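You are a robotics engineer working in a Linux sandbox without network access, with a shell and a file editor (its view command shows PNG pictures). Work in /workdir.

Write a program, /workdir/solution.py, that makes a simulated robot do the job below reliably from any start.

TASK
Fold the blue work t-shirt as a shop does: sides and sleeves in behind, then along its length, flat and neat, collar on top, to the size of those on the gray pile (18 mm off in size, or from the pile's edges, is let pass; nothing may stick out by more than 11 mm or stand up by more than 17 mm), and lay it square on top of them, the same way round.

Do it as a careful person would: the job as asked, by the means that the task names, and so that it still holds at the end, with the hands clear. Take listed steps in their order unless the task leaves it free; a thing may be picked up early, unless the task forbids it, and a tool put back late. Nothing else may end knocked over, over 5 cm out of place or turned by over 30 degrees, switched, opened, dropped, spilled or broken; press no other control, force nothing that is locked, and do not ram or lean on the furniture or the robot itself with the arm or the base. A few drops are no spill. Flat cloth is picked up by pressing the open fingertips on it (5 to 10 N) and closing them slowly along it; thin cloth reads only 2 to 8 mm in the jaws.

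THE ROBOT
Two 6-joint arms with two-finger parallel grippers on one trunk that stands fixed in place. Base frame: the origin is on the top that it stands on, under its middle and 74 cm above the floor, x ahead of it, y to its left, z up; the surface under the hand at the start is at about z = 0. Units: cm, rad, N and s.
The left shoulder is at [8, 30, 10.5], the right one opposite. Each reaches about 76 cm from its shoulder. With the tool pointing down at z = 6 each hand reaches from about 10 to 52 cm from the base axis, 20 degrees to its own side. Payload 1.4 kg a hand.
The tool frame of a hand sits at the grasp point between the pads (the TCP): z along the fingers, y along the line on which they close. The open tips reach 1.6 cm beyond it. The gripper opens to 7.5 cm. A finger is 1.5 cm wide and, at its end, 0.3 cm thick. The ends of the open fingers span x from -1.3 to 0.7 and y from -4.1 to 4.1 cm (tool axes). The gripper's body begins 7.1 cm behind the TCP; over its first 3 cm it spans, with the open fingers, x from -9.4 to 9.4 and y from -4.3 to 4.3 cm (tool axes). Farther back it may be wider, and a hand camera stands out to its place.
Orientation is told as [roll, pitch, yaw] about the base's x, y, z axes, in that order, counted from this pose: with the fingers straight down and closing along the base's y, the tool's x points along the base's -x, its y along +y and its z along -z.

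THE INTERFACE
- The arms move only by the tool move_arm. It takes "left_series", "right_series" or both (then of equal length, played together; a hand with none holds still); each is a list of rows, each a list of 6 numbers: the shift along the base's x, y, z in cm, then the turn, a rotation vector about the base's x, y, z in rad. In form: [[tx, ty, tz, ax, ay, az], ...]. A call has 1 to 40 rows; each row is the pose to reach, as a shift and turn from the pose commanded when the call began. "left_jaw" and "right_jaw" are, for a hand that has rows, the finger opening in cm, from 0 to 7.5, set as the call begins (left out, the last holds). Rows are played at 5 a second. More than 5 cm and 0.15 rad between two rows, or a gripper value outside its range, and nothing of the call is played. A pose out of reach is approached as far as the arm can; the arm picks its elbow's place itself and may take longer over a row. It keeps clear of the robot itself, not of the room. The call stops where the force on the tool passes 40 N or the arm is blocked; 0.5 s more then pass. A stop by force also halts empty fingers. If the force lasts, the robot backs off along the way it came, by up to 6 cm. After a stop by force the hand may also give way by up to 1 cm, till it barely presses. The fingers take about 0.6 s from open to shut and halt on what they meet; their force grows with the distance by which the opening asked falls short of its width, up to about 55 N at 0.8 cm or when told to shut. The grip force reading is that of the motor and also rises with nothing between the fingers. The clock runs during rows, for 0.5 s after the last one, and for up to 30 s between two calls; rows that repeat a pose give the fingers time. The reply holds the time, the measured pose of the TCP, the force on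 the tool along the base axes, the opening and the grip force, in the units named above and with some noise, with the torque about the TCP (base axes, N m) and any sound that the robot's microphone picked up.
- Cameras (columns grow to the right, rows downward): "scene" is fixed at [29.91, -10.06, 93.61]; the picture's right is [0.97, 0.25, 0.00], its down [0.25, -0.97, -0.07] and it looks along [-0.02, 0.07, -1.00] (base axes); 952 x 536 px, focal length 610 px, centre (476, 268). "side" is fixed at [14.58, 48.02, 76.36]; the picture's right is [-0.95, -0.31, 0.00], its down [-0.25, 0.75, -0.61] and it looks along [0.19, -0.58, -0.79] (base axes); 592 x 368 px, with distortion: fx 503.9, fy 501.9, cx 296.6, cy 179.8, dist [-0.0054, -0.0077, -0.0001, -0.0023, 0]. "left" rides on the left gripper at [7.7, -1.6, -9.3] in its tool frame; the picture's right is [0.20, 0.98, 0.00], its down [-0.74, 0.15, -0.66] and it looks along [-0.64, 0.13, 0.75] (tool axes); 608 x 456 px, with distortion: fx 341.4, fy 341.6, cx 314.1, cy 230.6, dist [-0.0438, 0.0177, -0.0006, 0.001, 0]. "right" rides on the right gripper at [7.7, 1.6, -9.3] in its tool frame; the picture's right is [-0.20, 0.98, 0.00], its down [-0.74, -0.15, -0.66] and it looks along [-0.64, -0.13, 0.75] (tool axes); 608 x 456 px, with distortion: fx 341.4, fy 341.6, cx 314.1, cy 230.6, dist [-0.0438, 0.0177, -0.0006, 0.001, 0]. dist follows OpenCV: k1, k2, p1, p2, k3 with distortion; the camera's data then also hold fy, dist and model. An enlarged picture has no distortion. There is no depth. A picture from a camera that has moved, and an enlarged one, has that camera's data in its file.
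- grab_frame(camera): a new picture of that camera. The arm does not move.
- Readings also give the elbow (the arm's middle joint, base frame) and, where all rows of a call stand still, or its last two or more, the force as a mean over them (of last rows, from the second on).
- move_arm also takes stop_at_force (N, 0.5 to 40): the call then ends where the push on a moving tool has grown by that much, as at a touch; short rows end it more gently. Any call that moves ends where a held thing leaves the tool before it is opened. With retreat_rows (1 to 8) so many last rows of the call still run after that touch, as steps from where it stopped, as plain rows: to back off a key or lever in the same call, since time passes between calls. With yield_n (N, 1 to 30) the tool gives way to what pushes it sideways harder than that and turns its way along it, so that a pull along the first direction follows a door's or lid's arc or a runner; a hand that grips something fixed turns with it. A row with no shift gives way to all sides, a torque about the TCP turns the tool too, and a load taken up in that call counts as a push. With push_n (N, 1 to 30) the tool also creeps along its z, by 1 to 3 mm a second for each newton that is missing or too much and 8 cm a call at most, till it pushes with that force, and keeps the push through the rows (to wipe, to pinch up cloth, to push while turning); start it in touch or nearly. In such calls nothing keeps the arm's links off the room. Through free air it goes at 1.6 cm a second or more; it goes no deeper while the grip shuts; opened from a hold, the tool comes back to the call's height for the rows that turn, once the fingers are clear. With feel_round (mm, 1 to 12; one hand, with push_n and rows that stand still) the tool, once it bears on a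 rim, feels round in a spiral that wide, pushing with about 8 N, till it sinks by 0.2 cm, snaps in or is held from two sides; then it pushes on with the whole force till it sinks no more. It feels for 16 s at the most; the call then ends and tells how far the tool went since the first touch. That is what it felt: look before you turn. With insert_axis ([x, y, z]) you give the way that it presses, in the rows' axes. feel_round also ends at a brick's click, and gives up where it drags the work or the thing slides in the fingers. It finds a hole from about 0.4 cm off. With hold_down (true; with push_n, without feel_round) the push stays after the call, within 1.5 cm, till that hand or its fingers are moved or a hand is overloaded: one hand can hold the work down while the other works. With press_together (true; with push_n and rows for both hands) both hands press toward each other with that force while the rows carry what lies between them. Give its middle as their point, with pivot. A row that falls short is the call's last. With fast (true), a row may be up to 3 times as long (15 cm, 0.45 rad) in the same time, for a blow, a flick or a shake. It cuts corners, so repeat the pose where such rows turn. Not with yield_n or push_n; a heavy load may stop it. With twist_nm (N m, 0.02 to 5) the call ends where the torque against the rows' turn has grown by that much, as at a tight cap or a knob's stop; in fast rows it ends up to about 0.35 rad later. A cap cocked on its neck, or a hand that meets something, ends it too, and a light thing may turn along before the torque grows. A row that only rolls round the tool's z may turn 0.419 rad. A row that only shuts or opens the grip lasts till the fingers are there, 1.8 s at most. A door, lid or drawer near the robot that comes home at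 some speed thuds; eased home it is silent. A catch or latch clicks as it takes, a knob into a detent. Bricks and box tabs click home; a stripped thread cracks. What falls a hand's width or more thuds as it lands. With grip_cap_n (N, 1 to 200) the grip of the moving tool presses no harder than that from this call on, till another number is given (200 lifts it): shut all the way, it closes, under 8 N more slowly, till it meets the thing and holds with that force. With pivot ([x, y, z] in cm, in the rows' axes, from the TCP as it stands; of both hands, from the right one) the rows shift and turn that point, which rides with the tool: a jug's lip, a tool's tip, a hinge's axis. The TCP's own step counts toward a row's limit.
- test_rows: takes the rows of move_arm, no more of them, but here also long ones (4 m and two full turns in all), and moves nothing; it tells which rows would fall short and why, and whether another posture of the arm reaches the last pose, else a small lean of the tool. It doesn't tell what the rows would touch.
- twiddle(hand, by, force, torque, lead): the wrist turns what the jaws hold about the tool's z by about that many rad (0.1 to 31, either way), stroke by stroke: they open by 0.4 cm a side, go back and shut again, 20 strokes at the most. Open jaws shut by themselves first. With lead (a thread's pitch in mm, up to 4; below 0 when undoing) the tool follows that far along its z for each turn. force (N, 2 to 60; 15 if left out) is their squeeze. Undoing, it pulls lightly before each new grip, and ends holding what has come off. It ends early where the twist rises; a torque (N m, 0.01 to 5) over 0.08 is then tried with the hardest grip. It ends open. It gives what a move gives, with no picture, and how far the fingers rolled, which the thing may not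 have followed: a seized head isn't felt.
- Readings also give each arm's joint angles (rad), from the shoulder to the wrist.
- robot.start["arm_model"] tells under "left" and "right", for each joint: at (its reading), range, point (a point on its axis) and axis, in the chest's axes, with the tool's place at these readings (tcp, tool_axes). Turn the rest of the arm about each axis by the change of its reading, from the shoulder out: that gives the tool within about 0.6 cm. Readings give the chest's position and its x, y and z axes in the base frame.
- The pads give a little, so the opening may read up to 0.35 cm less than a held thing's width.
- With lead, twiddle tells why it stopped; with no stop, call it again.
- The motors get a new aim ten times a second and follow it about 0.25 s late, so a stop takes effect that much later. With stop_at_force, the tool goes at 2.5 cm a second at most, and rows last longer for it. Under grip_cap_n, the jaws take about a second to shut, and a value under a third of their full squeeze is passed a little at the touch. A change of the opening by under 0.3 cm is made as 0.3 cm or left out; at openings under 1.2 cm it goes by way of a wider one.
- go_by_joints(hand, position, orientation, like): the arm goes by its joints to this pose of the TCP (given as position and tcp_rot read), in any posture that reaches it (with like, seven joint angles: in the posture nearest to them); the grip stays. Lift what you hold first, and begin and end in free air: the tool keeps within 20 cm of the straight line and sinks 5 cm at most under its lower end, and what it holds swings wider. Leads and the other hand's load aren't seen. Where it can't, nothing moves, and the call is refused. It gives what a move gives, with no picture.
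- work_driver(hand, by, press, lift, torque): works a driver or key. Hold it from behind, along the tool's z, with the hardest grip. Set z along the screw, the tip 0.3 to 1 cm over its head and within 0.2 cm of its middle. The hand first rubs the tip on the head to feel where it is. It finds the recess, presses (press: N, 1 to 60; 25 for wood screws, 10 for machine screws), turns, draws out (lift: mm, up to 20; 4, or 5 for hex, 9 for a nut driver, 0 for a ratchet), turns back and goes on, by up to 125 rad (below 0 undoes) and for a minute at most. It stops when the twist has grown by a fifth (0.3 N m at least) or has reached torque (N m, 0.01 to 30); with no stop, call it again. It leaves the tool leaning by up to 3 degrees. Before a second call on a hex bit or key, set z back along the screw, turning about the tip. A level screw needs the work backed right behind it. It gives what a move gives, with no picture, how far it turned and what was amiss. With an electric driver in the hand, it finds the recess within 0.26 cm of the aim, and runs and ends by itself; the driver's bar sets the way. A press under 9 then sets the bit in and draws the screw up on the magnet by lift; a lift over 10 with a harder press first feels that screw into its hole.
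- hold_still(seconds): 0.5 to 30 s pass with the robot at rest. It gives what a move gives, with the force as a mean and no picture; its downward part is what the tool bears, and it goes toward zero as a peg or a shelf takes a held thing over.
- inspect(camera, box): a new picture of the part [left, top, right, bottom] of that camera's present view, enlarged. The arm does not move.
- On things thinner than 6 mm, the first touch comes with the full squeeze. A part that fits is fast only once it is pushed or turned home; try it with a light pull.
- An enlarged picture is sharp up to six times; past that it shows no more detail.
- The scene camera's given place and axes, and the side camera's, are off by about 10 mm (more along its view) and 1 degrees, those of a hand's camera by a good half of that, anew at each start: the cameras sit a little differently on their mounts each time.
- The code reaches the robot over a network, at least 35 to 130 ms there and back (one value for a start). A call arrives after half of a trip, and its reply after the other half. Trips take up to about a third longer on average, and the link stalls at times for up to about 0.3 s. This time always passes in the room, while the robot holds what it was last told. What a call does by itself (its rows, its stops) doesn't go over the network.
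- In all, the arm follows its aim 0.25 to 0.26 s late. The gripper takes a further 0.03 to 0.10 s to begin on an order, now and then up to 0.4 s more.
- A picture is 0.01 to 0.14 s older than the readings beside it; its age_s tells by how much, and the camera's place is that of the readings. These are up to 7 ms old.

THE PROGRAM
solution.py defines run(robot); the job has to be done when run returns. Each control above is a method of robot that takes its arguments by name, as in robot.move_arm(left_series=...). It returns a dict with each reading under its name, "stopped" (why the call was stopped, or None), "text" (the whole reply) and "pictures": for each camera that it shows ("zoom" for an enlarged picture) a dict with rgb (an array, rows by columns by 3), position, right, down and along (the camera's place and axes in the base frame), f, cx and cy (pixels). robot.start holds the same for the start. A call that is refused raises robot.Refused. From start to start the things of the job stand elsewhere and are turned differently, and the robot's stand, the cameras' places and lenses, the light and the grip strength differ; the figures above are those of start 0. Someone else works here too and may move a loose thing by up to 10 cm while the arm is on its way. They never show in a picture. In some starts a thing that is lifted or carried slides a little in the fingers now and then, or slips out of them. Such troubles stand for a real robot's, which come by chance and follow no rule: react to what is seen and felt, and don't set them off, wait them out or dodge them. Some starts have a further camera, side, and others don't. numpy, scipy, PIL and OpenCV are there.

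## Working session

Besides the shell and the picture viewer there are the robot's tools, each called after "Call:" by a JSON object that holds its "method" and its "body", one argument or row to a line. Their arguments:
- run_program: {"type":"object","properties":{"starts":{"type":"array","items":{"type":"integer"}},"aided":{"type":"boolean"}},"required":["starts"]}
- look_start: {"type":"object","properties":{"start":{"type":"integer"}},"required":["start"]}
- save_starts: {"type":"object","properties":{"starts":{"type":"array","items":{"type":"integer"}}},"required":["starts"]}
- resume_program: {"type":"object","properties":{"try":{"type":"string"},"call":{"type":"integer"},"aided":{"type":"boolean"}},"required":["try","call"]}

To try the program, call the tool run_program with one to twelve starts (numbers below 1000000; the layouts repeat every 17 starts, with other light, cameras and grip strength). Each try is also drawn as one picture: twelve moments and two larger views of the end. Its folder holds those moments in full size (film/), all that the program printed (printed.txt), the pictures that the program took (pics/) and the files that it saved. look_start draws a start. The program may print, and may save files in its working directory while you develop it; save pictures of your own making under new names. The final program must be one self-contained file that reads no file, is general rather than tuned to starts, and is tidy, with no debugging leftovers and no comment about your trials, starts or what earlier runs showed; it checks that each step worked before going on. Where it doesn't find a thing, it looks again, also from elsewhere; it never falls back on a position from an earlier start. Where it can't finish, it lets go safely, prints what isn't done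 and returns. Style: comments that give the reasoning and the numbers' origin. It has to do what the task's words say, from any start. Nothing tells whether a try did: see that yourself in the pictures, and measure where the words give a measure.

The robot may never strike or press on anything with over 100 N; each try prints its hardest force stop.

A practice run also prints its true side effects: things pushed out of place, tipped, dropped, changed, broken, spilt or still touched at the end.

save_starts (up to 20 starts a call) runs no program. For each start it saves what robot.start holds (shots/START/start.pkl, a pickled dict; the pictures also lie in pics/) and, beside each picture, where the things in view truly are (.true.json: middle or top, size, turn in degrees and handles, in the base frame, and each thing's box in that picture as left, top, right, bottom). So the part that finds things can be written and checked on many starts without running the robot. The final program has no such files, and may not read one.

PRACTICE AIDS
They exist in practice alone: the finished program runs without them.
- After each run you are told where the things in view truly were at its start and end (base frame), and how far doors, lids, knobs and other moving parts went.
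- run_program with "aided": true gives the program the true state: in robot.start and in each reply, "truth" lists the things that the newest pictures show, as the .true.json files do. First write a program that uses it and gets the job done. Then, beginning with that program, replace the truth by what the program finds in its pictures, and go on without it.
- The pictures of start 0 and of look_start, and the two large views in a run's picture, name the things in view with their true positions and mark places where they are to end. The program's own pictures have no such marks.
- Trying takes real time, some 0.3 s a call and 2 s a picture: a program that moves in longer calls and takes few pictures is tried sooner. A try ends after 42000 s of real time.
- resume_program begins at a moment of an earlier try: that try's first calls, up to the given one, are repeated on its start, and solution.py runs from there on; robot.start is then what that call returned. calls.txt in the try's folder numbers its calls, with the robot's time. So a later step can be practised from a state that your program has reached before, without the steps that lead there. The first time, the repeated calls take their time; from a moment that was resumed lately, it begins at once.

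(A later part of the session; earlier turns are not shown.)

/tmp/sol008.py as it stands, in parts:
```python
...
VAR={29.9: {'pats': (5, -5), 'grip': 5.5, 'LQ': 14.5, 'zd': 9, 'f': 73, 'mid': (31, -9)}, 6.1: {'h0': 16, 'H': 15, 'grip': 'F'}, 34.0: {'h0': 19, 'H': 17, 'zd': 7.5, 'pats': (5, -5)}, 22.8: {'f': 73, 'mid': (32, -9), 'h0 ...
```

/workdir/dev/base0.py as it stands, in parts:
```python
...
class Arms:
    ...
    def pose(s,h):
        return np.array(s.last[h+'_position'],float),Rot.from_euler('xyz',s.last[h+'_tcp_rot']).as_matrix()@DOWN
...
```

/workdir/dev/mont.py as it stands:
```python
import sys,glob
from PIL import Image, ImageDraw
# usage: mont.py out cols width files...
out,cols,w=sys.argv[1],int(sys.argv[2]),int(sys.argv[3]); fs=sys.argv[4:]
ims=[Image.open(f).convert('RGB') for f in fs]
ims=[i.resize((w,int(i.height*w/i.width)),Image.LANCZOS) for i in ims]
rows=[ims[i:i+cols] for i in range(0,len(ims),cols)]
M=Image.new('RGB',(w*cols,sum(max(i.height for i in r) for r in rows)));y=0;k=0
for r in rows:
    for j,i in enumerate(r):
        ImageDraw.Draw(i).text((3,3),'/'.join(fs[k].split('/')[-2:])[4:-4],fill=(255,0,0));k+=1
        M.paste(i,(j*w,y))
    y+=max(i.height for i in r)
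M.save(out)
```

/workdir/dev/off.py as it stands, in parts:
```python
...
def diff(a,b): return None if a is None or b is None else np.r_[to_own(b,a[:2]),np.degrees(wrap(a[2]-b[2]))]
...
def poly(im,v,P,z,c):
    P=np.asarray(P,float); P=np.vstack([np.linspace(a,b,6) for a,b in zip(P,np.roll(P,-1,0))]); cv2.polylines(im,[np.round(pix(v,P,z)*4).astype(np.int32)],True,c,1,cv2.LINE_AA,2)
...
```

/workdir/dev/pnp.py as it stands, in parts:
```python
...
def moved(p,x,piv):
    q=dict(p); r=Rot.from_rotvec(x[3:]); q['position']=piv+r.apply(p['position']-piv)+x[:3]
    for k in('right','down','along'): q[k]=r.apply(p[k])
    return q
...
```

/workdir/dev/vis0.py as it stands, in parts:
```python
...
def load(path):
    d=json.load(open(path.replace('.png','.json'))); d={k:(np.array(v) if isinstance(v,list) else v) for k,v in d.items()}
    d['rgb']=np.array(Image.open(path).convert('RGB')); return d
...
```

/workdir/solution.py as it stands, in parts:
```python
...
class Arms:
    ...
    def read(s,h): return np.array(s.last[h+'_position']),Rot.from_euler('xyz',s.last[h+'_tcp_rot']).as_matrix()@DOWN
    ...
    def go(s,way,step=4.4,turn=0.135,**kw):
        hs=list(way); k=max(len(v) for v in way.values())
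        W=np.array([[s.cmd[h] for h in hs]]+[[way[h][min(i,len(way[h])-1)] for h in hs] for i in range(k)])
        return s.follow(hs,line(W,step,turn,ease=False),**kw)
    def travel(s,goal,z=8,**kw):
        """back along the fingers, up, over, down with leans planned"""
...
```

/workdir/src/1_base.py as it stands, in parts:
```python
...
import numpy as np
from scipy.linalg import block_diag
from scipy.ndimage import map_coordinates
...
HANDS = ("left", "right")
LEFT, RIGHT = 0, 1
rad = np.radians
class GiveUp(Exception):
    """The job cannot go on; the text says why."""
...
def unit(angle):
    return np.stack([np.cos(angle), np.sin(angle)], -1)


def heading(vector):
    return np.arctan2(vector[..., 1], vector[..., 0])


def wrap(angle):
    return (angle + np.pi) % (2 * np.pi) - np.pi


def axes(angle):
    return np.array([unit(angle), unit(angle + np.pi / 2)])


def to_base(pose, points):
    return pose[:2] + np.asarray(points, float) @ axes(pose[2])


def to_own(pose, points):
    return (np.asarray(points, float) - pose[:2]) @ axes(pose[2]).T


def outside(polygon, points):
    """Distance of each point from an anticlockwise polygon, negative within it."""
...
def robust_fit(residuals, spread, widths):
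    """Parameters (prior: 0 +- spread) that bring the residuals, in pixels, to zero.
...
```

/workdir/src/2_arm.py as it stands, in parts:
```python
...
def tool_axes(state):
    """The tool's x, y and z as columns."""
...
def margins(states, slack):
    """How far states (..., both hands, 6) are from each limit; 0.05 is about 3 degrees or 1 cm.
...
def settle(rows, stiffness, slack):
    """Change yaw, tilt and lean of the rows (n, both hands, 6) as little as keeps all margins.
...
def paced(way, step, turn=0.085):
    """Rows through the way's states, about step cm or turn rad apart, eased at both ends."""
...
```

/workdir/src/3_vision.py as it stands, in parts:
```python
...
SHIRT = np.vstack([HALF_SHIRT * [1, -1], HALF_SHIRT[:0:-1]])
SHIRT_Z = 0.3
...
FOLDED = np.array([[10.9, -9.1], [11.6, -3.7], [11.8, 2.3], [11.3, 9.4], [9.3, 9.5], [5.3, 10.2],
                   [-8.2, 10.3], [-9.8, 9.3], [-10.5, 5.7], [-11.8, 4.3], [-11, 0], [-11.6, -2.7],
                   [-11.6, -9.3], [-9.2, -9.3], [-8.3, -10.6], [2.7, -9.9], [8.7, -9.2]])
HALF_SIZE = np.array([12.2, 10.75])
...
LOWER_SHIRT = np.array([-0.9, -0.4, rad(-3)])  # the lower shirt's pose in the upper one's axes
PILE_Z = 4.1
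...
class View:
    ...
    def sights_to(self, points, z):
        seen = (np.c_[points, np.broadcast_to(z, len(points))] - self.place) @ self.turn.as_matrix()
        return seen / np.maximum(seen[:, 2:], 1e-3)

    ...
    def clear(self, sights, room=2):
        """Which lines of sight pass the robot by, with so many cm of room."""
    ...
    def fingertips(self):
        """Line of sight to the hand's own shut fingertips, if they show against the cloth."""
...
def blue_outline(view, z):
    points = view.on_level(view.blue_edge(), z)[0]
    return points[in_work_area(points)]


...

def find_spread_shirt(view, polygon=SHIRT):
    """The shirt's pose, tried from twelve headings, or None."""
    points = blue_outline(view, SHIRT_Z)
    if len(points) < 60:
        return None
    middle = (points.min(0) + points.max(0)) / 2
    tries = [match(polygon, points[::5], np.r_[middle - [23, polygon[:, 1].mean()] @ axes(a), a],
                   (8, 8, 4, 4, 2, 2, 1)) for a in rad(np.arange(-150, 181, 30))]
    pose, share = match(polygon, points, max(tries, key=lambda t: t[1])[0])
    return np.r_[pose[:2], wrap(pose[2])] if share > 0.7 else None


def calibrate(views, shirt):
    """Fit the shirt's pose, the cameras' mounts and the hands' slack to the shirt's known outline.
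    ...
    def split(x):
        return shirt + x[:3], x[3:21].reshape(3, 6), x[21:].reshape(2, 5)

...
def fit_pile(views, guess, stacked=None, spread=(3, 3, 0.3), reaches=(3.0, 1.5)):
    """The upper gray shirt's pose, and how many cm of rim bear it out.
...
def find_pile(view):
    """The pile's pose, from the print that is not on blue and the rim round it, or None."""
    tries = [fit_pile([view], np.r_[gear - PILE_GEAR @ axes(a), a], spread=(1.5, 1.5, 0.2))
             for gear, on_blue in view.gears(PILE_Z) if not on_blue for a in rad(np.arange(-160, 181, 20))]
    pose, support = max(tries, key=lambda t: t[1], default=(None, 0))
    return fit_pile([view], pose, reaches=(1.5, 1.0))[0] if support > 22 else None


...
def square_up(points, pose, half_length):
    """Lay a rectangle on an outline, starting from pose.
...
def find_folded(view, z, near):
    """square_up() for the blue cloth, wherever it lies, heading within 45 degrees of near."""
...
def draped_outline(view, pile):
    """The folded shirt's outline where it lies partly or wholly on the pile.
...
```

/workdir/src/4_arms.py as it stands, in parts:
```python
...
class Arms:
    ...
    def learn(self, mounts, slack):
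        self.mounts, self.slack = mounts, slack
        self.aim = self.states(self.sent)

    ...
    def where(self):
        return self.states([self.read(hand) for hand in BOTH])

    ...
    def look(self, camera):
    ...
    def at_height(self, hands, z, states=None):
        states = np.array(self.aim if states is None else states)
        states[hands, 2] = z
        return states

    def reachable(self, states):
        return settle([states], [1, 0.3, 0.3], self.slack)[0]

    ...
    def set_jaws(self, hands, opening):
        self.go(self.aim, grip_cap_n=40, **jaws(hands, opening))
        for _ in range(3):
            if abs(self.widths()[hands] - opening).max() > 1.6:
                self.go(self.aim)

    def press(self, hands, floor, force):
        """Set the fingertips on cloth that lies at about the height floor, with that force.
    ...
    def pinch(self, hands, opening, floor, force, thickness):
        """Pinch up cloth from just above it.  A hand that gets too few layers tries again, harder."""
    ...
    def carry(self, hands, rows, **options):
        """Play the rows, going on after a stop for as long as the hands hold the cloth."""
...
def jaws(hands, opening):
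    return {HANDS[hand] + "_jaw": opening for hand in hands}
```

```bash
cd /workdir; cat > src/5_job.py <<'EOF'
# ---------------------------------------------------------------- finding things

def over(pose, points, z, yaw, tilt=0.0):
    """States for both hands, from places and yaws in the pose's own axes."""
    states = np.zeros((2, 6))
    states[:, :2], states[:, 2] = to_base(pose, points), z
    states[:, 3], states[:, 4] = pose[2] + np.asarray(yaw), tilt
    return states


def left_only(state):
    return np.array([state, PARKED[0, RIGHT]])


def observe(arms, find, what):
    """What find() makes of the scene with the hands out of the way, and that view."""
    for place in PARKED:
        arms.travel(place)
        view = arms.look("scene")
        found = find(view)
        if found is not None:
            return found, view
    raise GiveUp(what + " is not to be seen")


def survey(arms):
    """Calibrate on the spread shirt, and return the pile's pose."""
    # Each hand's camera looks at its end of the shirt twice, turned by 35 degrees in between,
    # which tells the error of its mount from that of the wrist.
    stops = [([[38, 4], [8, 5]], rad([-115, -65])), ([[42, 0], [10, 0]], rad([-150, -30]))]
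    for _ in range(3):
        shirt, view = observe(arms, find_spread_shirt, "the spread blue shirt")
        if abs(wrap(shirt[2] - np.pi / 2)) > rad(45):
            raise GiveUp("the shirt doesn't lie with its hem to the left hand and its collar to the right")
        views = [view]
        for points, yaws in stops:
            arms.travel(arms.reachable(over(shirt, points, 13, yaws)), **jaws(BOTH, 0))
            views += [arms.look(camera) for camera in ("left", "right", "scene")]
        _, mounts, slack, share = calibrate(views, shirt)
        log("cal", share, np.degrees(slack[:, :3]).ravel(), slack[:, 3:].ravel())
        if share > 0.7:
            arms.learn(mounts, slack)
            pile = find_pile(views[-1])
            return observe(arms, find_pile, "the gray pile")[0] if pile is None else pile
    raise GiveUp("the cameras don't agree on where the shirt lies")


def approach(arms, hands, find, what, plan, opening, floor):
    """Find the cloth, plan on it and bring the hands over their grips; anew if it has been moved."""
    for _ in range(4):
        found, before = observe(arms, find, what)
        legs = plan(found)
        arms.travel(arms.at_height(hands, floor + 3, legs[0][0]), **jaws(hands, opening))
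        hull = cv2.convexHull(blue_outline(before, floor).astype(np.float32))[:, 0]
        now = blue_outline(arms.look("scene"), floor)
        now = now[before.clear(before.sights_to(now, floor))]
        if np.sum(outside(hull, now) > 1.0) < 10:
            return found, legs
        log("MOVED")
    raise GiveUp(what + " doesn't stay in its place")


def plan_legs(arms, legs):
    """Settle the legs of one hold together.  At the pinch both fingers must meet the cloth."""
    rows = np.concatenate([legs[0][:1]] + [leg[1:] for leg in legs])
    stiffness = np.tile([3, 0.3, 0.6], (len(rows), 2, 1))
    stiffness[0] = [10, 1e4, 3]
    rows = settle(rows, stiffness, arms.slack)
    ends = np.cumsum([0] + [len(leg) - 1 for leg in legs])
    return [rows[a:b + 1] for a, b in zip(ends, ends[1:])]


def gap_to_pile(pose, along, pile):
    """Distance to the pile from an edge across the folded shirt, so far along the pose's heading."""
    edge = to_base(pose, np.c_[np.full(7, along), np.linspace(-10.5, 10.5, 7)])
    return outside(FOLDED, to_own(pile, edge)).min()


# ---------------------------------------------------------------- the sides

FAR, NEAR = -1, 1    # the sign of each side in the shirt's own axes


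def with_sides_in(sides):
    """The shirt's outline with those sides folded away."""
    across = np.clip(SHIRT[:, 1], -10 if FAR in sides else -99, 10 if NEAR in sides else 99)
    return np.c_[SHIRT[:, 0], across]


def plan_side(arms, shirt, side, inset, pile):
    """Lift the line of the fold until the side hangs, carry it inward, and lay it back outward.

    The hanging side meets the table on the inner side of the line, so it ends up behind the front.
    """
    half = np.array([V['half'][0], V['half'][1 if side == FAR else 2]]) - inset
    grips = np.c_[[44.15, 3.35], side * half]
    # Each row: inward and up at the hem, inward and up at the shoulder, degrees of tilt.  The heights
    # are what hangs from each hand: 8 cm of side at the hem, 18 cm of sleeve at the shoulder.
    path = np.array([[0, 0.4, 0, 0.4, 0], [1, 3.5, 1.5, 6, 0], [3, 6.5, 5, 12, 0], [6, 8.7, 10, 16.5, 6],
                     [10.2, 9.2, 15, 17.3, 15], [9.2, 5.7, 14, 15.5, 21], [5, 4.5, 7, 12, 30],
                     [1.5, 3.2, 2, 7, 30], [-1.5, 2, -1.5, 2.8, 30], [-3, 1.5, -3, 1.5, 30]])
    path[3:6, 2:4] += (10.35 - (V['half'][1] + V['half'][2]) / 2) * np.array([[0, .8], [.6, .8], [.6, .6]])
    if side == FAR:    # a hem that lies near the robot is drawn farther out, to leave room for the hand
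        path[5:, 0] -= np.clip(31 - to_base(shirt, [48, 0])[0], 0, 10) * np.array([0.1, 0.35, 0.65, 0.9, 1])
    # The cameras point away from each other, unless the right wrist can't roll that far.
    roll = wrap(shirt[2] - heading(to_base(shirt, grips[RIGHT] + [0, 3]) - FEET[RIGHT]))
    yaws = np.array([-np.pi, -np.pi if roll > rad(118) else 0])
    way, span = [], np.linalg.norm(grips[LEFT] - grips[RIGHT])
    for row in path:
        points = grips - np.outer(row[[0, 2]], [0, side])
        points[LEFT, 0] -= span - np.sqrt(span ** 2 - np.sum((row[:2] - row[2:4]) ** 2))
        way.append(over(shirt, points, row[[1, 3]], yaws, -side * np.cos(yaws) * rad(row[4])))
    legs = [way[:5], way[4:]]
    if side == NEAR:    # the finished strip is drawn on to where both hands reach its middle
        middle = np.array([V['mid'][0], V['mid'][1], rad(V['f'])])
        while gap_to_pile(middle, 23.7, pile) < 2 and middle[1] > -16:
            middle[1] -= 0.5
        legs.append([way[-1], over(middle, grips - [24.4, 0], 1.5, yaws, way[-1][:, 4] / 2)])
    return plan_legs(arms, [paced(leg, 2.1) for leg in legs])


def fold_side(arms, side, done, pile):
    before, after = with_sides_in(done), with_sides_in(done + [side])
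    for inset in (0, 1):
        _, legs = approach(arms, BOTH, lambda view: find_spread_shirt(view, before), "the blue shirt",
                           lambda shirt: plan_side(arms, shirt, side, inset, pile), 4, SHIRT_Z)
        arms.pinch(BOTH, 4, SHIRT_Z, 8.5, EMPTY)
        for leg in legs:
            arms.carry(BOTH, leg)
        arms.set_jaws(BOTH, 3.5)
        arms.go(arms.aim - np.c_[3 * tool_axes(arms.aim)[..., 2], np.zeros((2, 3))])
        shirt, view = observe(arms, lambda view: find_spread_shirt(view, after, 0.5), "the blue shirt")
        edge = np.sort(side * to_own(shirt, blue_outline(view, SHIRT_Z))[:, 1])[-4]
        log("side", side, shirt, edge)
        if edge < 12.5:
            return
    raise GiveUp("a side or sleeve still shows")


# ---------------------------------------------------------------- the length

def plan_half(arms, strip, pile):
    """Lift the strip's middle towards the collar, then carry it over the hem's half and lay it down."""
    pose, (near, far, _), _ = strip
    fold = V['fold']
    across = np.array([np.polyval(far, fold) + V['inset'], np.polyval(near, fold) - V['inset']])
    h = V['h']
    back = 1.7 - h
    end = back + V['total']
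    while gap_to_pile(pose, fold + end, pile) < 4 and end > back + 27:
        end -= 0.5

    def both(along, z, tilt=0, wider=0):
        points = np.c_[[fold + along] * 2, across + [-wider, wider]]
        return over(pose, points, z, -np.pi / 2, rad(tilt))

    rise = [both(0, 0.5), both(-0.3, 2), both(back, h)]
    cross = [rise[-1], both(end - 12, V['H'] or h, -10), both(end - 6.5, 11, -15)]
    lower = [cross[-1], both(end - 3, 6.5, -15), both(end - 1, 3.3, -15, 0.3), both(end, 2.2, -15, 0.3)]
    return plan_legs(arms, [paced(rise, 2.1), paced(cross, V['speed'] / 5, 0.2), paced(lower, 2.1)])


def fold_length(arms, pile):
    (pose, _, _), legs = approach(arms, BOTH, lambda view: find_folded(view, 0.6, np.pi / 2), "the narrowed shirt",
                                  lambda strip: plan_half(arms, strip, pile), 6, 0.5)
    # Leaning fingers skid outward as they press, 1.6 cm a radian; the hands then keep the span they got.
    outward, start = unit(pose[2] - np.pi / 2), arms.aim.copy()
    start[:, :2] -= 1.6 * np.maximum(start[:, 5:], 0) * outward
    arms.go(start)
    arms.pinch(BOTH, 6, 0.5, 8.5, 0.3)
    skid = np.outer((arms.where() - legs[0][0])[:, :2] @ outward, outward)
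    for number, leg in enumerate(legs):
        leg = leg + np.c_[skid, np.zeros((2, 4))]
        arms.carry(BOTH, leg, fast=number == 1)
        snap(arms, "scene", "side")
    arms.set_jaws(BOTH, 4.5)


# ---------------------------------------------------------------- onto the pile

TRAIL = 15.5    # cloth drawn by a corner turns about a point this far behind the fingers, like a trailer


def above_pile(arms, pile):
    """The left hand's place for a picture of the whole pile from 36 cm, past its shut fingers."""
    states = left_only([0, 0, 0, heading(pile[:2] - FEET[LEFT]) + np.pi / 2, rad(-20), rad(-25)])
    for _ in range(4):
        states[LEFT, :3] = np.r_[pile[:2], 5] - tool_axes(states[LEFT]) @ [-9.2, 2, 20.7]
        states = arms.reachable(states)
    return states


def measure_pile(arms, pile):
    """The pile's pose as seen from above, from where the hand will let go, and by the scene camera.

    Each view is off by up to 1 cm in a way of its own, so the shirt is only ever compared with the
    pile as the same view shows it.  Also returns the hand's place for the view from above.
    """
    for _ in range(3):
        station = above_pile(arms, pile)
        arms.travel(station, **jaws([LEFT], 0))
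        from_above = find_pile(arms.look("left"))
        if from_above is not None and np.linalg.norm((from_above - pile)[:2]) < 4:
            break
        pile = observe(arms, find_pile, "the gray pile")[0] if from_above is None else from_above
    else:
        raise GiveUp("the gray pile is not to be seen from above")
    arms.travel(arms.reachable(left_only(over(from_above, [4, 8.5], 11, rad(-80))[LEFT])))
    close = fit_pile([arms.look("left")], from_above, reaches=(3, 1.5, 1))[0]
    arms.travel(PARKED[1])
    scene = fit_pile([arms.look("scene")], close, reaches=(3, 1.5, 1))[0]
    log("piles", pile, from_above, close, scene)
    return station, from_above, close, scene


def towing_way(grip, angle, goal, goal_angle):
    """Places and headings for the trailer's turning point: a curve, then 5 cm straight on."""
    start, end = grip - TRAIL * unit(angle), goal - TRAIL * unit(goal_angle)
    if np.linalg.norm(end - start) < 8:    # too near for a curve: steer across and straighten out
        steer = goal_angle + np.clip(wrap(heading(end - start) - goal_angle), -0.3, 0.3)
        steer = steer if np.linalg.norm(end - start) > 3 else goal_angle
        return np.linspace(start, end, 14), np.interp(range(14), [0, 3, 10, 13], [angle, steer, steer, goal_angle])
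    bend = end - 5 * unit(goal_angle)
    handle = np.linalg.norm(bend - start)
    curve = CubicHermiteSpline([0, 1], [start, bend], handle * unit(np.array([angle, goal_angle])))
    steps = np.linspace(0, 1, 13)
    return np.vstack([curve(steps), end]), np.unwrap(np.r_[heading(curve(steps, 1)), goal_angle])


def towed_heading(points, grip, angle, shape):
    """The held shirt's heading, from its sides and fold; shape is its outline around the fingers.

    The cloth near the fingers is lifted and the hem unrolls at the back, so neither is used.
    """
    own = to_own(np.r_[grip, angle], points)
    points = points[(np.linalg.norm(own, axis=1) > 9) & (own[:, 0] > shape[:, 0].min() + 6)]
    change, left = robust_fit(lambda x: outside(shape, to_own(np.r_[grip, angle] + x, points)) * 3,
                              [0.8, 0.8, 0.25], (9, 6, 4, 3, 2, 2))
    log("  towed", change[:2], np.degrees(change[2]).round(1), len(left), np.sum(abs(left) < 3))
    return angle + change[2]


def tow(arms, pile, seen_pile):
    """Take the folded shirt by the left corner of its fold and draw it up onto the pile.

    Lifted, it would fall open; drawn, it keeps its shape, and the pile's edge unrolls its hem.
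    """
    # The fingers close along the shirt if the wrist can roll that far at the end.
    yaw = max(-np.pi / 2, heading(to_base(pile, [9, 8]) - FEET[LEFT]) - rad(110) - pile[2])

    def plan(package):
        pose, (side, _, front), half_length = package
        corner = np.array([np.polyval(front, 9), np.polyval(side, half_length - 2)])
        return plan_legs(arms, [np.array([left_only(over(pose, corner - V['corner'], z, yaw)[LEFT]) for z in (1, 4)])])

    (pose, (left, right, _), half_length), legs = approach(
        arms, [LEFT], lambda view: find_folded(view, 1.2, np.pi / 2), "the folded shirt", plan, 6, 1.0)
    log("package", pose[:2], np.degrees(pose[2]), 2 * half_length, np.polyval(left - right, [3 - half_length, half_length]))
    if not 10 < half_length < 15:
        raise GiveUp("the fold along the length didn't hold")
    arms.pinch([LEFT], 6, 1.0, 7, 0.5)
    held = to_own(pose, legs[0][0, LEFT, :2]) - [2.0, 0.9]    # the pinch gathers that much cloth
    ends = np.array([-half_length, half_length])
    shape = np.vstack([np.c_[ends, np.polyval(right, ends)], np.c_[ends, np.polyval(left, ends)][::-1]]) - held
    diagonal, angle = heading(held), pose[2]
    yaw = arms.aim[LEFT, 3] - angle
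    goal = to_base(pile, held + [0.3, 0.25])                  # the pile gives by about that much
    arms.go(left_only(np.r_[arms.where()[LEFT, :2] + 1.5 * unit(angle + diagonal), 6, arms.aim[LEFT, 3:]]), 2.2)
    for rest in (24, 12, 5, 2, 0):
        points, angles = towing_way(arms.where()[LEFT, :2], angle + diagonal, goal, pile[2] + diagonal)
        to_go = np.r_[np.cumsum(np.linalg.norm(np.diff(points, axis=0), axis=1)[::-1])[::-1], 0]
        if rest and to_go[0] < rest + 1:
            continue
        way = np.zeros((len(points), 6))
        reach = points + TRAIL * unit(angles) - FEET[LEFT]
        way[:, :2] = FEET[LEFT] + reach * np.maximum(1, 19 / np.linalg.norm(reach, axis=1))[:, None]
        way[:, 2], way[:, 3] = np.interp(to_go, [0, 10], [6.5, V['zd']]), angles - diagonal + yaw
        way[0] = arms.aim[LEFT]
        way = [*way[to_go > rest], [np.interp(-rest, -to_go, column) for column in way.T]]
        rows = paced([left_only(state) for state in way], 2.2)
        stiffness = np.tile([1, 0.3, 0.6], (len(rows), 2, 1))
        stiffness[0] = 1e4
        if not arms.carry([LEFT], settle(rows, stiffness, arms.slack)):
            raise GiveUp("the shirt slipped out of the fingers on its way to the pile")
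        outline = to_base(pile, to_own(seen_pile, draped_outline(arms.look("scene"), seen_pile)))
        expected = np.interp(-rest, -to_go, angles) - diagonal
        angle = towed_heading(outline, arms.where()[LEFT, :2], expected, shape)
        log("DRAG", rest, "expected", np.degrees(expected - pile[2]).round(1), "seen", np.degrees(angle - pile[2]).round(1),
            "middle", to_own(pile, to_base(np.r_[arms.where()[LEFT, :2], angle], -held)))
        snap(arms, "left", "side")
    arms.go(arms.at_height([LEFT], 5.8))
    arms.set_jaws([LEFT], 5)


def judge(arms, station, pile):
    """The shirt's pose in the pile's axes, and its half size along them."""
    arms.travel(station, 13)
    arms.set_jaws([LEFT], 0)
    points = to_own(pile, draped_outline(arms.look("left"), pile))
    snap(arms, "scene", "side")
    found = square_up(points, np.zeros(3), HALF_SIZE[0]) if len(points) > 40 else None
    if found is None:
        raise GiveUp("the shirt is not on the pile")
    low, high = np.percentile(points, [0.5, 99.5], axis=0)
    log("JUDGE", (low + high) / 2, np.degrees(found[0][2]).round(1), "size", high - low)
    return np.r_[(low + high) / 2, found[0][2]], (high - low) / 2


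def nudge(arms, pile, error):
    """Slide the shirt on the pile under two spread fingertips."""
    at = np.array(V['at']) + V['lead'] * unit(heading(-error[:2]))
    start = arms.reachable(left_only(over(pile, to_base(error, at), 9, error[2])[LEFT]))
    start[LEFT, 4] = 0
    arms.travel(start, 11, **jaws([LEFT], 7.5))
    arms.press([LEFT], PILE_Z + 1, V['force'])
    goal = arms.where()[LEFT] + np.r_[to_base(pile, at) - start[LEFT, :2], 0, -error[2], 0, 0]
    for _ in range(2):
        arms.go(left_only(arms.aim[LEFT] + (goal - arms.where()[LEFT]) * [1, 1, 0, 1, 0, 0]), 0.8)
    snap(arms, "left", "scene")
    arms.go(left_only(np.r_[arms.where()[LEFT, :2], 9, arms.aim[LEFT, 3:]]), 2.5)


def lay_on_pile(arms, pile):
    station, from_above, pile, from_scene = measure_pile(arms, pile)
    tow(arms, pile, from_scene)
    error, half_size = judge(arms, station, from_above)
    for _ in range(2):
        if abs(error * [1, 1, 12]).max() < 0.4:
            break
        nudge(arms, pile, error)
        error, half_size = judge(arms, station, from_above)
    if abs(half_size - HALF_SIZE).max() > 0.9:
        raise GiveUp("the shirt is on the pile, but measures %.1f by %.1f cm" % tuple(2 * half_size))
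    if (abs(error[:2]) + abs(half_size - HALF_SIZE)).max() > 1.8:
        raise GiveUp("the shirt is on the pile, but not square with it")


def run(robot):
    arms = Arms(robot)
    to_do = ["folding the sides in", "folding the shirt along its length", "laying it square on the pile"]
    try:
        pile = survey(arms)
        fold_side(arms, FAR, [], pile)
        fold_side(arms, NEAR, [FAR], pile)
        to_do.pop(0)
        fold_length(arms, pile)
        to_do.pop(0)
        lay_on_pile(arms, pile)
        print("Done: the folded shirt lies on the pile.")
    except (GiveUp, robot.Refused) as reason:
        print("Not done: %s (%s)." % (", ".join(to_do), reason))
    try:
        arms.set_jaws(BOTH, 5)
        arms.travel(PARKED[1], 14)
    except (GiveUp, robot.Refused) as reason:
        print("The hands are open but not parked (%s)." % reason)
EOF
python3 - <<'EOF'
s=open('/workdir/src/1_base.py').read()
if 'Hermite' not in s: open('/workdir/src/1_base.py','w').write(s.replace("from scipy.linalg","from scipy.interpolate import CubicHermiteSpline\nfrom scipy.linalg"))
s=open('/workdir/src/3_vision.py').read()
s=s.replace("def find_spread_shirt(view, polygon=SHIRT):","def find_spread_shirt(view, polygon=SHIRT, enough=0.65):").replace("if share > 0.7 else None","if share > enough else None")
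open('/workdir/src/3_vision.py','w').write(s)
EOF
cat > dev/debug.py <<'EOF'


# ================================================================ practice hooks
import json, time, sys, traceback
np.set_printoptions(suppress=True, precision=2, linewidth=220)
V = dict(DEFAULT)
STAGE = ['s', 0]; T0 = time.time(); CALLS = [0]; LASTPILE = {}
def log(*a):
    with open('log.txt', 'a') as f: print(*a, file=f)
def snap(arms, *cams):
    for c in cams:
        try: arms.robot.grab_frame(camera=c)
        except arms.robot.Refused: pass
class Spy:
    def __init__(s, r): s.r = r; s.start = s.last = r.start; s.Refused = r.Refused; s.arms = None; s.moved = True
    def move_arm(s, **a):
        o = s.last = s.r.move_arm(**a); CALLS[0] += 1; s.moved = True; return o
    def grab_frame(s, camera):
        if camera == 'side' and 'side' not in s.start['pictures']: raise s.Refused('none')
        o = s.r.grab_frame(camera=camera); CALLS[0] += 1; p = o['pictures'][camera]
        STAGE[1] += s.moved; s.moved = False; tag = '%s%02d' % tuple(STAGE)
        cv2.imwrite(f'{tag}_{camera}.jpg', p['rgb'][..., ::-1], [1, 95])
        json.dump({**{k: np.asarray(v).tolist() for k, v in p.items() if k != 'rgb'}, 'truth': o.get('truth'), 'mounts': s.arms.mounts.tolist(), 'slack': s.arms.slack.tolist(),
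                   'read': {k: np.asarray(v).tolist() for k, v in s.last.items() if k.startswith(('left', 'right'))}}, open(f'{tag}_{camera}.json', 'w'))
        for t in o.get('truth') or []:
            if 'blue' in t['name'] and camera == 'scene': log('  TRUTH', tag, CALLS[0], json.dumps({k: v for k, v in t.items() if k not in ('box', 'name')}))
            if 'gray' in t['name'] and LASTPILE.get(t['centre'][2] > 2) != (t['centre'], t['yaw']):
                LASTPILE[t['centre'][2] > 2] = (t['centre'], t['yaw']); log('  PILE', tag, t['centre'], t['yaw'] - 90)
        return {k: v for k, v in o.items() if k != 'truth'}
_play = Arms.play
def play(self, rows, fast=False, **kw):
    self.robot.arms = self; m = margins(np.asarray(rows), self.slack); want = np.array(rows[-1]); ok = _play(self, rows, fast, **kw); o = self.last
    who = '<'.join(f.name for f in traceback.extract_stack()[-2:-5:-1])
    log(f"[{CALLS[0]}] {STAGE[0]} {who} n={len(rows)-1} t={o['t']:.1f} real={time.time()-T0:.0f}", '' if m.min() > 0 else f"!! margin {m.min():.2f} at {np.unravel_index(m.argmin(), m.shape)[0]}:{m.min(0).argmin()}")
    for h, x in enumerate(self.where()):
        if np.ptp(np.asarray(rows)[:, h], axis=0).max() > .05 or HANDS[h] + '_jaw' in kw:
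            log('    ', HANDS[h], x[:3], np.degrees(x[3:]).round(), 'err', (x - want[h])[:3], 'F', o[HANDS[h] + '_ft_force'], 'w', o[HANDS[h] + '_gripper_width'])
    extra = [l for l in o['text'].split('\n') if not l.startswith(('left_', 'right_', 't:', 'chest', 'stops so far'))]
    if extra and extra != ['']: log('     !! TEXT', extra)
    return ok
Arms.play = play
def staged(name, letter):
    f = globals()[name]
    def g(*a, **k):
        l = letter(*a) if callable(letter) else letter
        if l != STAGE[0]: STAGE[:] = [l, 0]
        return f(*a, **k)
    globals()[name] = g
staged('fold_side', lambda arms, side, *a: 'a' if side == FAR else 'b'); staged('fold_length', 'c'); staged('measure_pile', 'p'); staged('tow', 'd'); staged('judge', 'e')
_run = run
def run(robot):
    V.update(VAR.get(round(float(robot.start['pictures']['scene']['position'][0]), 2), {})); log(V)
    spy = Spy(robot)
    try: _run(spy)
    except Exception: log('!! CRASH', traceback.format_exc()); raise
    STAGE[:] = ['z', 0]; snap(spy.arms, 'scene', 'side')
EOF
cat > dev/mk2.py <<'EOF'
import sys,json,glob,pickle
def mk(default,var):
    V={}
    for s,d in var.items():
        k=round(float(pickle.load(open(f'/workdir/shots/{s}/start.pkl','rb'))['pictures']['scene']['position'][0]),2); assert k not in V; V[k]=d
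    open('/workdir/solution.py','w').write(''.join(open(f).read() for f in sorted(glob.glob('/workdir/src/*.py')))+f'\nDEFAULT={default!r}\nVAR={V!r}\n'+open('/workdir/dev/debug.py').read())
    print(list(var))
EOF
cat > dev/fake2.py <<'EOF'
# dry run of solution.py: perfect arms, a made-up cloth, drawn pictures
import sys,pickle,json,os,copy,time,glob,numpy as np,cv2,importlib.util
from scipy.spatial.transform import Rotation as Rot
class Fake:
    class Refused(Exception): pass
    def __init__(s,n,m):
        s.m=m; s.start=pickle.load(open(f'/workdir/shots/{n}/start.pkl','rb')); s.o={k:copy.deepcopy(v) for k,v in s.start.items() if k!='pictures'}; s.o['text']=''; s.o['stopped']=None; s.start['pictures'].pop('side',None)
        T=sum([json.load(open(f))['things'] for f in sorted(glob.glob(f'/workdir/shots/{n}/pics/000_*.true.json'))],[])
        c=np.array([t for t in T if 'blue' in t['name']][0]['own_corners'])[:,:2]; f=m.heading(c[0]-c[1])+np.pi/2; s.pose=np.r_[(c[0]+c[1])/2-48.15*m.unit(f),f]
        t=[t for t in T if 'gray' in t['name'] and t['centre'][2]>2][0]; s.pile=np.r_[t['centre'][:2],np.radians(t['yaw']-90)]; s.poly=m.SHIRT.copy(); s.stage=0
    def tip(s,h): R=Rot.from_euler('xyz',s.o[h+'_tcp_rot']).as_matrix()@s.m.DOWN; return np.array(s.o[h+'_position'])+1.7*R[:,2],R
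    def move_arm(s,**a):
        o,m=s.o,s.m; was=o['left_gripper_width']; l0=s.tip('left')[0]
        for h in ('left','right'):
            r=np.vstack([np.zeros(6),a[h+'_series']]); n=len(r)-1; assert 0<n<=40; k=3 if a.get('fast') else 1
            assert np.linalg.norm(np.diff(r[:,:3],axis=0),axis=1).max()<5*k
            Q=Rot.from_rotvec(r[:,3:]); assert (Q[1:]*Q[:-1].inv()).magnitude().max()<.15*k
            o[h+'_position']=list(np.array(o[h+'_position'])+r[-1,:3]); o[h+'_tcp_rot']=list((Q[-1]*Rot.from_euler('xyz',o[h+'_tcp_rot'])).as_euler('xyz'))
            if h+'_jaw' in a: o[h+'_gripper_width']=max(a[h+'_jaw'],.7 if s.tip(h)[0][2]<4.5 else 0)
        l,r=s.tip('left')[0][:2],s.tip('right')[0][:2]; now=o['left_gripper_width']
        if was!=.7 and now==.7: s.own=m.to_own(s.pose,[l,r]); s.gb=s.own[0]-[2,.9]
        if was==.7 and now>1 and s.stage<3:
            f=m.wrap(m.heading(l-r)-m.heading(s.own[0]-s.own[1])); s.pose=np.r_[l-s.own[0]@m.axes(f),f]
            if s.stage==0: s.poly[:,1]=np.maximum(s.poly[:,1],-10.3)
            if s.stage==1: s.poly[:,1]=np.minimum(s.poly[:,1],10.3)
            if s.stage==2: s.poly[:,0]=np.minimum(s.poly[:,0],22.5)
            s.stage+=1
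        elif s.stage==3 and was==.7:
            R=np.vstack([np.zeros(6),a['left_series']])[:,:2]; f=s.pose[2]; dg=m.heading(s.gb-[10.4,0])
            for d in np.diff(R,axis=0):
                for _ in range(4): f+=d@m.unit(f+dg+np.pi/2)/17/4
            s.pose=np.r_[l-s.gb@m.axes(f),f]
        o['t']+=n*.2+.6; return dict(o)
    def grab_frame(s,camera):
        m=s.m; s.o['t']+=.13; p=dict(s.start['pictures'][camera]); H,W=p['rgb'].shape[:2]; p.pop('dist',None); p['fy']=p['f']
        if camera!='scene':
            t,R=s.tip(camera); y=1 if camera=='right' else -1; p['position']=t+R@[7.7,1.6*y,-11]
            p['right'],p['down'],p['along']=(R@Rot.from_matrix(np.array([[-.2*y,.98,0],[-.74,-.15*y,-.66],[-.64,-.13*y,.75]]).T).as_matrix()).T
        im=np.full((H,W,3),200,np.uint8); A=np.array([p['right'],p['down'],p['along']])
        def fill(P,z,c):
            P=np.vstack([np.linspace(a,b,12) for a,b in zip(P,np.roll(P,-1,0))]); Y=(np.c_[P,np.full(len(P),z)]-p['position'])@A.T; q=Y[:,:2]/np.maximum(Y[:,2:],1)*p['f']+[p['cx'],p['cy']]; cv2.fillPoly(im,[np.round(q*4).astype(np.int32)],c,8,2)
        ring=3.8*m.unit(np.arange(0,6.3,.5)); low=np.r_[m.to_base(s.pile,m.LOWER_SHIRT[:2]),s.pile[2]+m.LOWER_SHIRT[2]]
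        for q,z in ((low,.5),(low,1.5),(s.pile,2.7),(s.pile,3.6)): fill(m.to_base(q,m.FOLDED),z,(90,90,90))
        fill(m.to_base(s.pile,m.PILE_GEAR+ring),4.1,(230,200,40)); z=5.3 if np.linalg.norm(m.to_base(s.pose,[10,0])-s.pile[:2])<9 else .3+.3*s.stage
        fill(m.to_base(s.pose,s.poly),z,(40,70,130)); fill(m.to_base(s.pose,ring+[16.3,0]),z,(230,200,40))
        if camera!='scene': x=317 if camera=='left' else 311; cv2.fillPoly(im,[np.array([[x-4,190],[x+4,190],[x+92,456],[x-92,456]])],(15,15,15))
        p['rgb']=im; return dict(s.o,pictures={camera:p})
for n in sys.argv[1:]:
    os.makedirs(f'/tmp/f{n}',exist_ok=True); os.chdir(f'/tmp/f{n}'); os.system('rm -f *'); open('log.txt','w')
    sp=importlib.util.spec_from_file_location('sol','/workdir/solution.py'); m=importlib.util.module_from_spec(sp); sp.loader.exec_module(m)
    t=time.process_time(); f=Fake(n,m); m.run(f); print(n,'t',round(f.o['t']),'cpu',round(time.process_time()-t,1),*['\n    '+l.strip()[:150] for l in open('log.txt') if '!!' in l or l.startswith('MOVED')]+[l.strip() for l in open('log.txt') if l.startswith('JUDGE')][:1])
EOF
cat > /tmp/mk.py <<'EOF'
import sys; sys.path.insert(0,'/workdir/dev'); from mk2 import mk
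D=dict(half=(10.,9.2,9.9),mid=(30.5,-5.5),f=93,fold=.6,inset=1.9,h=15.5,H=0,total=33,speed=52,corner=(1.2,1.6),zd=8.5,at=(0,0),lead=0,force=4)
mk(D,{})
EOF
python3 /tmp/mk.py; timeout 500 python3 dev/fake2.py 0 1 3
```

```text
[]
Done: the folded shirt lies on the pile.
0 t 158 cpu 6.7 
    [21] a go<fold_side<g n=1 t=27.6 real=3 !! margin -0.10 at 1:9 
    [22] a travel<observe<fold_side n=19 t=32.0 real=3 !! margin -0.09 at 0:9 
    [40] c travel<approach<fold_length n=17 t=61.0 real=4 !! margin -0.16 at 17:1 
    [42] c go<fold_length<g n=1 t=61.9 real=4 !! margin -0.16 at 0:1 
    [43] c go<press<pinch n=3 t=63.1 real=4 !! margin -0.16 at 0:1 
    [44] c go<press<pinch n=1 t=63.9 real=4 !! margin -0.04 at 1:16 
    [45] c go<set_jaws<pinch n=1 t=64.8 real=4 !! margin -0.04 at 0:16 
    [46] c carry<fold_length<g n=11 t=67.8 real=4 !! margin -0.02 at 0:14 
    [50] c carry<fold_length<g n=7 t=71.4 real=4 !! margin -0.02 at 7:16 
    [52] c go<set_jaws<fold_length n=1 t=72.3 real=4 !! margin -0.02 at 0:16 
    [53] p travel<measure_pile<g n=19 t=76.7 real=4 !! margin -0.02 at 0:16 
    [57] p travel<measure_pile<g n=25 t=90.0 real=5 !! margin -0.43 at 25:9 
    [59] d travel<observe<approach n=6 t=92.1 real=5 !! margin -0.43 at 0:9 
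    [113] e travel<run<run n=11 t=157.8 real=7 !! margin -0.43 at 11:9 JUDGE [1.04 0.25] 2.5 size [24.83 21.57]
Not done: laying it square on the pile (the shirt is not on the pile).
1 t 124 cpu 6.0 
    [19] a carry<fold_side<g n=14 t=26.0 real=3 !! margin -0.23 at 14:9 
    [20] a go<set_jaws<fold_side n=1 t=26.8 real=3 !! margin -0.23 at 0:9 
    [21] a go<fold_side<g n=1 t=27.6 real=3 !! margin -0.29 at 1:9 
    [22] a travel<observe<fold_side n=19 t=32.2 real=3 !! margin -0.28 at 0:9 
    [40] c travel<approach<fold_length n=17 t=60.8 real=4 !! margin -0.16 at 17:1 
    [42] c go<fold_length<g n=1 t=61.8 real=4 !! margin -0.16 at 0:1 
    [43] c go<press<pinch n=3 t=63.0 real=4 !! margin -0.16 at 0:1 
    [44] c go<press<pinch n=1 t=63.8 real=4 !! margin -0.04 at 1:16 
    [45] c go<set_jaws<pinch n=1 t=64.6 real=4 !! margin -0.04 at 0:16 
    [46] c carry<fold_length<g n=11 t=67.6 real=4 !! margin -0.02 at 0:14 
    [50] c carry<fold_length<g n=7 t=71.2 real=4 !! margin -0.02 at 7:16 
    [52] c go<set_jaws<fold_length n=1 t=72.1 real=4 !! margin -0.02 at 0:16 
    [53] p travel<measure_pile<g n=20 t=76.7 real=4 !! margin -0.02 at 0:16 
    [57] p travel<measure_pile<g n=21 t=88.4 real=5 !! margin -0.43 at 21:9 
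    [59] d travel<observe<approach n=6 t=90.5 real=5 !! margin -0.43 at 0:9 
    [89] e travel<run<run n=12 t=123.7 real=6 !! margin -0.43 at 12:9
Not done: laying it square on the pile (the shirt is not on the pile).
3 t 128 cpu 6.6 
    [13] a travel<approach<fold_side n=20 t=18.2 real=3 !! margin -0.04 at 20:0 
    [15] a go<press<pinch n=3 t=19.6 real=3 !! margin -0.04 at 0:0 
    [21] a go<fold_side<g n=1 t=29.6 real=3 !! margin -0.19 at 1:9 
    [22] a travel<observe<fold_side n=20 t=34.2 real=3 !! margin -0.11 at 0:9 
    [40] c travel<approach<fold_length n=19 t=64.4 real=4 !! margin -0.09 at 19:0 
    [42] c go<fold_length<g n=1 t=65.3 real=4 !! margin -0.09 at 0:0 
    [43] c go<press<pinch n=3 t=66.5 real=4 !! margin -0.07 at 0:0 
    [57] p travel<measure_pile<g n=26 t=92.8 real=6 !! margin -0.43 at 26:9 
    [59] d travel<observe<approach n=6 t=94.9 real=6 !! margin -0.43 at 0:9 
    [89] e travel<run<run n=11 t=128.3 real=7 !! margin -0.43 at 11:9
```

```bash
cd /workdir; grep -E "DRAG|towed|piles|package|side|cal" /tmp/f1/log.txt /tmp/f3/log.txt | grep -v "^.*\[[0-9]*\] " | cut -c1-170; grep -A2 -E "^\[(18|19|40|50)\]" /tmp/f1/log.txt | cut -c1-100; python3 dev/mont.py /tmp/m.png 3 500 /tmp/f1/p0[12]_left.jpg /tmp/f1/e01_left.jpg /tmp/f3/e01_left.jpg /tmp/f3/e01_scene.jpg /tmp/f1/e01_scene.jpg
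```

```text
/tmp/f1/log.txt:cal 1.0 [-0.05  0.08  0.12  0.14 -0.02 -0.13] [ 0.01 -0.02 -0.01  0.02]
/tmp/f1/log.txt:side -1 [ 43.24 -27.59   1.76] 10.260180409467436
/tmp/f1/log.txt:side 1 [ 31.65 -29.88   1.62] 10.41736644243723
/tmp/f1/log.txt:piles [43.58 41.38  0.33] [43.73 41.34  0.33] [43.58 41.58  0.33] [43.6  41.37  0.33]
/tmp/f1/log.txt:package [30.32 -0.27] 92.92890296154735 24.110969458474887 [20.67 20.7 ]
/tmp/f1/log.txt:  towed [-0.15  0.02] 2.7 81 81
/tmp/f1/log.txt:DRAG 24 expected 6.3 seen 9.0 middle [-17.35 -15.93]
/tmp/f1/log.txt:  towed [-0.31 -0.26] -0.7 81 51
/tmp/f1/log.txt:DRAG 12 expected 1.2 seen 0.5 middle [-8.81 -7.57]
/tmp/f1/log.txt:  towed [-0.11  0.33] 1.0 66 66
/tmp/f1/log.txt:DRAG 5 expected -0.0 seen 1.0 middle [-3.3  -3.22]
/tmp/f1/log.txt:  towed [-0.12 -0.18] 0.5 63 63
/tmp/f1/log.txt:DRAG 2 expected 3.2 seen 3.8 middle [-1.18 -1.09]
/tmp/f1/log.txt:  towed [-0.08  0.05] 0.7 64 64
/tmp/f1/log.txt:DRAG 0 expected -0.0 seen 0.7 middle [0.39 0.15]
/tmp/f3/log.txt:cal 1.0 [-0.12  0.09  0.05  0.09  0.04 -0.1 ] [ 0.02 -0.01 -0.02  0.02]
/tmp/f3/log.txt:side -1 [ 41.52 -52.28   1.72] 10.297403258944911
/tmp/f3/log.txt:side 1 [ 31.58 -36.42   1.62] 10.459778878750887
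/tmp/f3/log.txt:piles [42.75 24.38 -0.24] [42.88 24.35 -0.24] [42.88 24.59 -0.24] [42.75 24.38 -0.24]
/tmp/f3/log.txt:package [30.35 -6.76] 92.88646564899604 24.13528044771275 [20.71 20.67]
/tmp/f3/log.txt:  towed [-0.08 -0.28] 1.9 56 56
/tmp/f3/log.txt:DRAG 24 expected 61.0 seen 62.9 middle [-10.59 -19.61]
/tmp/f3/log.txt:  towed [-0.32 -0.58] 0.0 77 77
/tmp/f3/log.txt:DRAG 12 expected 32.5 seen 32.6 middle [-8.68 -7.94]
/tmp/f3/log.txt:  towed [0.05 0.22] 3.4 74 74
/tmp/f3/log.txt:DRAG 5 expected 0.0 seen 3.4 middle [-2.96 -3.58]
/tmp/f3/log.txt:  towed [ 0.09 -0.16] -0.5 75 75
/tmp/f3/log.txt:DRAG 2 expected 10.5 seen 10.0 middle [-1.5 -0.8]
/tmp/f3/log.txt:  towed [-0.01 -0.02] 1.5 66 66
/tmp/f3/log.txt:DRAG 0 expected 0.0 seen 1.5 middle [0.51 0.01]
[18] a carry<fold_side<g n=14 t=22.4 real=3 
     left [27.01 10.79  9.2 ] [-71. -14.   1.] err [-0.  0.  0.] F [0.4, 0.0, 0.4] w 0.7
     right [ 33.9  -28.57  17.94] [109.  -6.  -2.] err [ 0. -0.  0.] F [0.2, 0.2, -0.2] w 0.7
[19] a carry<fold_side<g n=14 t=26.0 real=3 !! margin -0.23 at 14:9
     left [44.38 17.65  1.5 ] [-71. -15.   4.] err [-0. -0.  0.] F [0.4, 0.0, 0.4] w 0.7
     right [ 51.4  -22.66   1.5 ] [74.  5. -5.] err [ 0. -0.  0.] F [0.2, 0.2, -0.2] w 0.7
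--
[40] c travel<approach<fold_length n=17 t=60.8 real=4 !! margin -0.16 at 17:1
     left [38.83 -5.6   3.5 ] [15. -0. -1.] err [-0. -0.  0.] F [0.4, 0.0, 0.4] w 6
     right [21.92 -6.48  3.5 ] [1. 0. 5.] err [0. 0. 0.] F [0.2, 0.2, -0.2] w 6
--
[50] c carry<fold_length<g n=7 t=71.2 real=4 !! margin -0.02 at 7:16
     left [38.14 13.59  2.2 ] [  3. -27.  -4.] err [-0. -0.  0.] F [0.4, 0.0, 0.4] w 0.7
     right [20.48 12.68  2.2 ] [ 2. -1. -3.] err [0. 0. 0.] F [0.2, 0.2, -0.2] w 0.7
```

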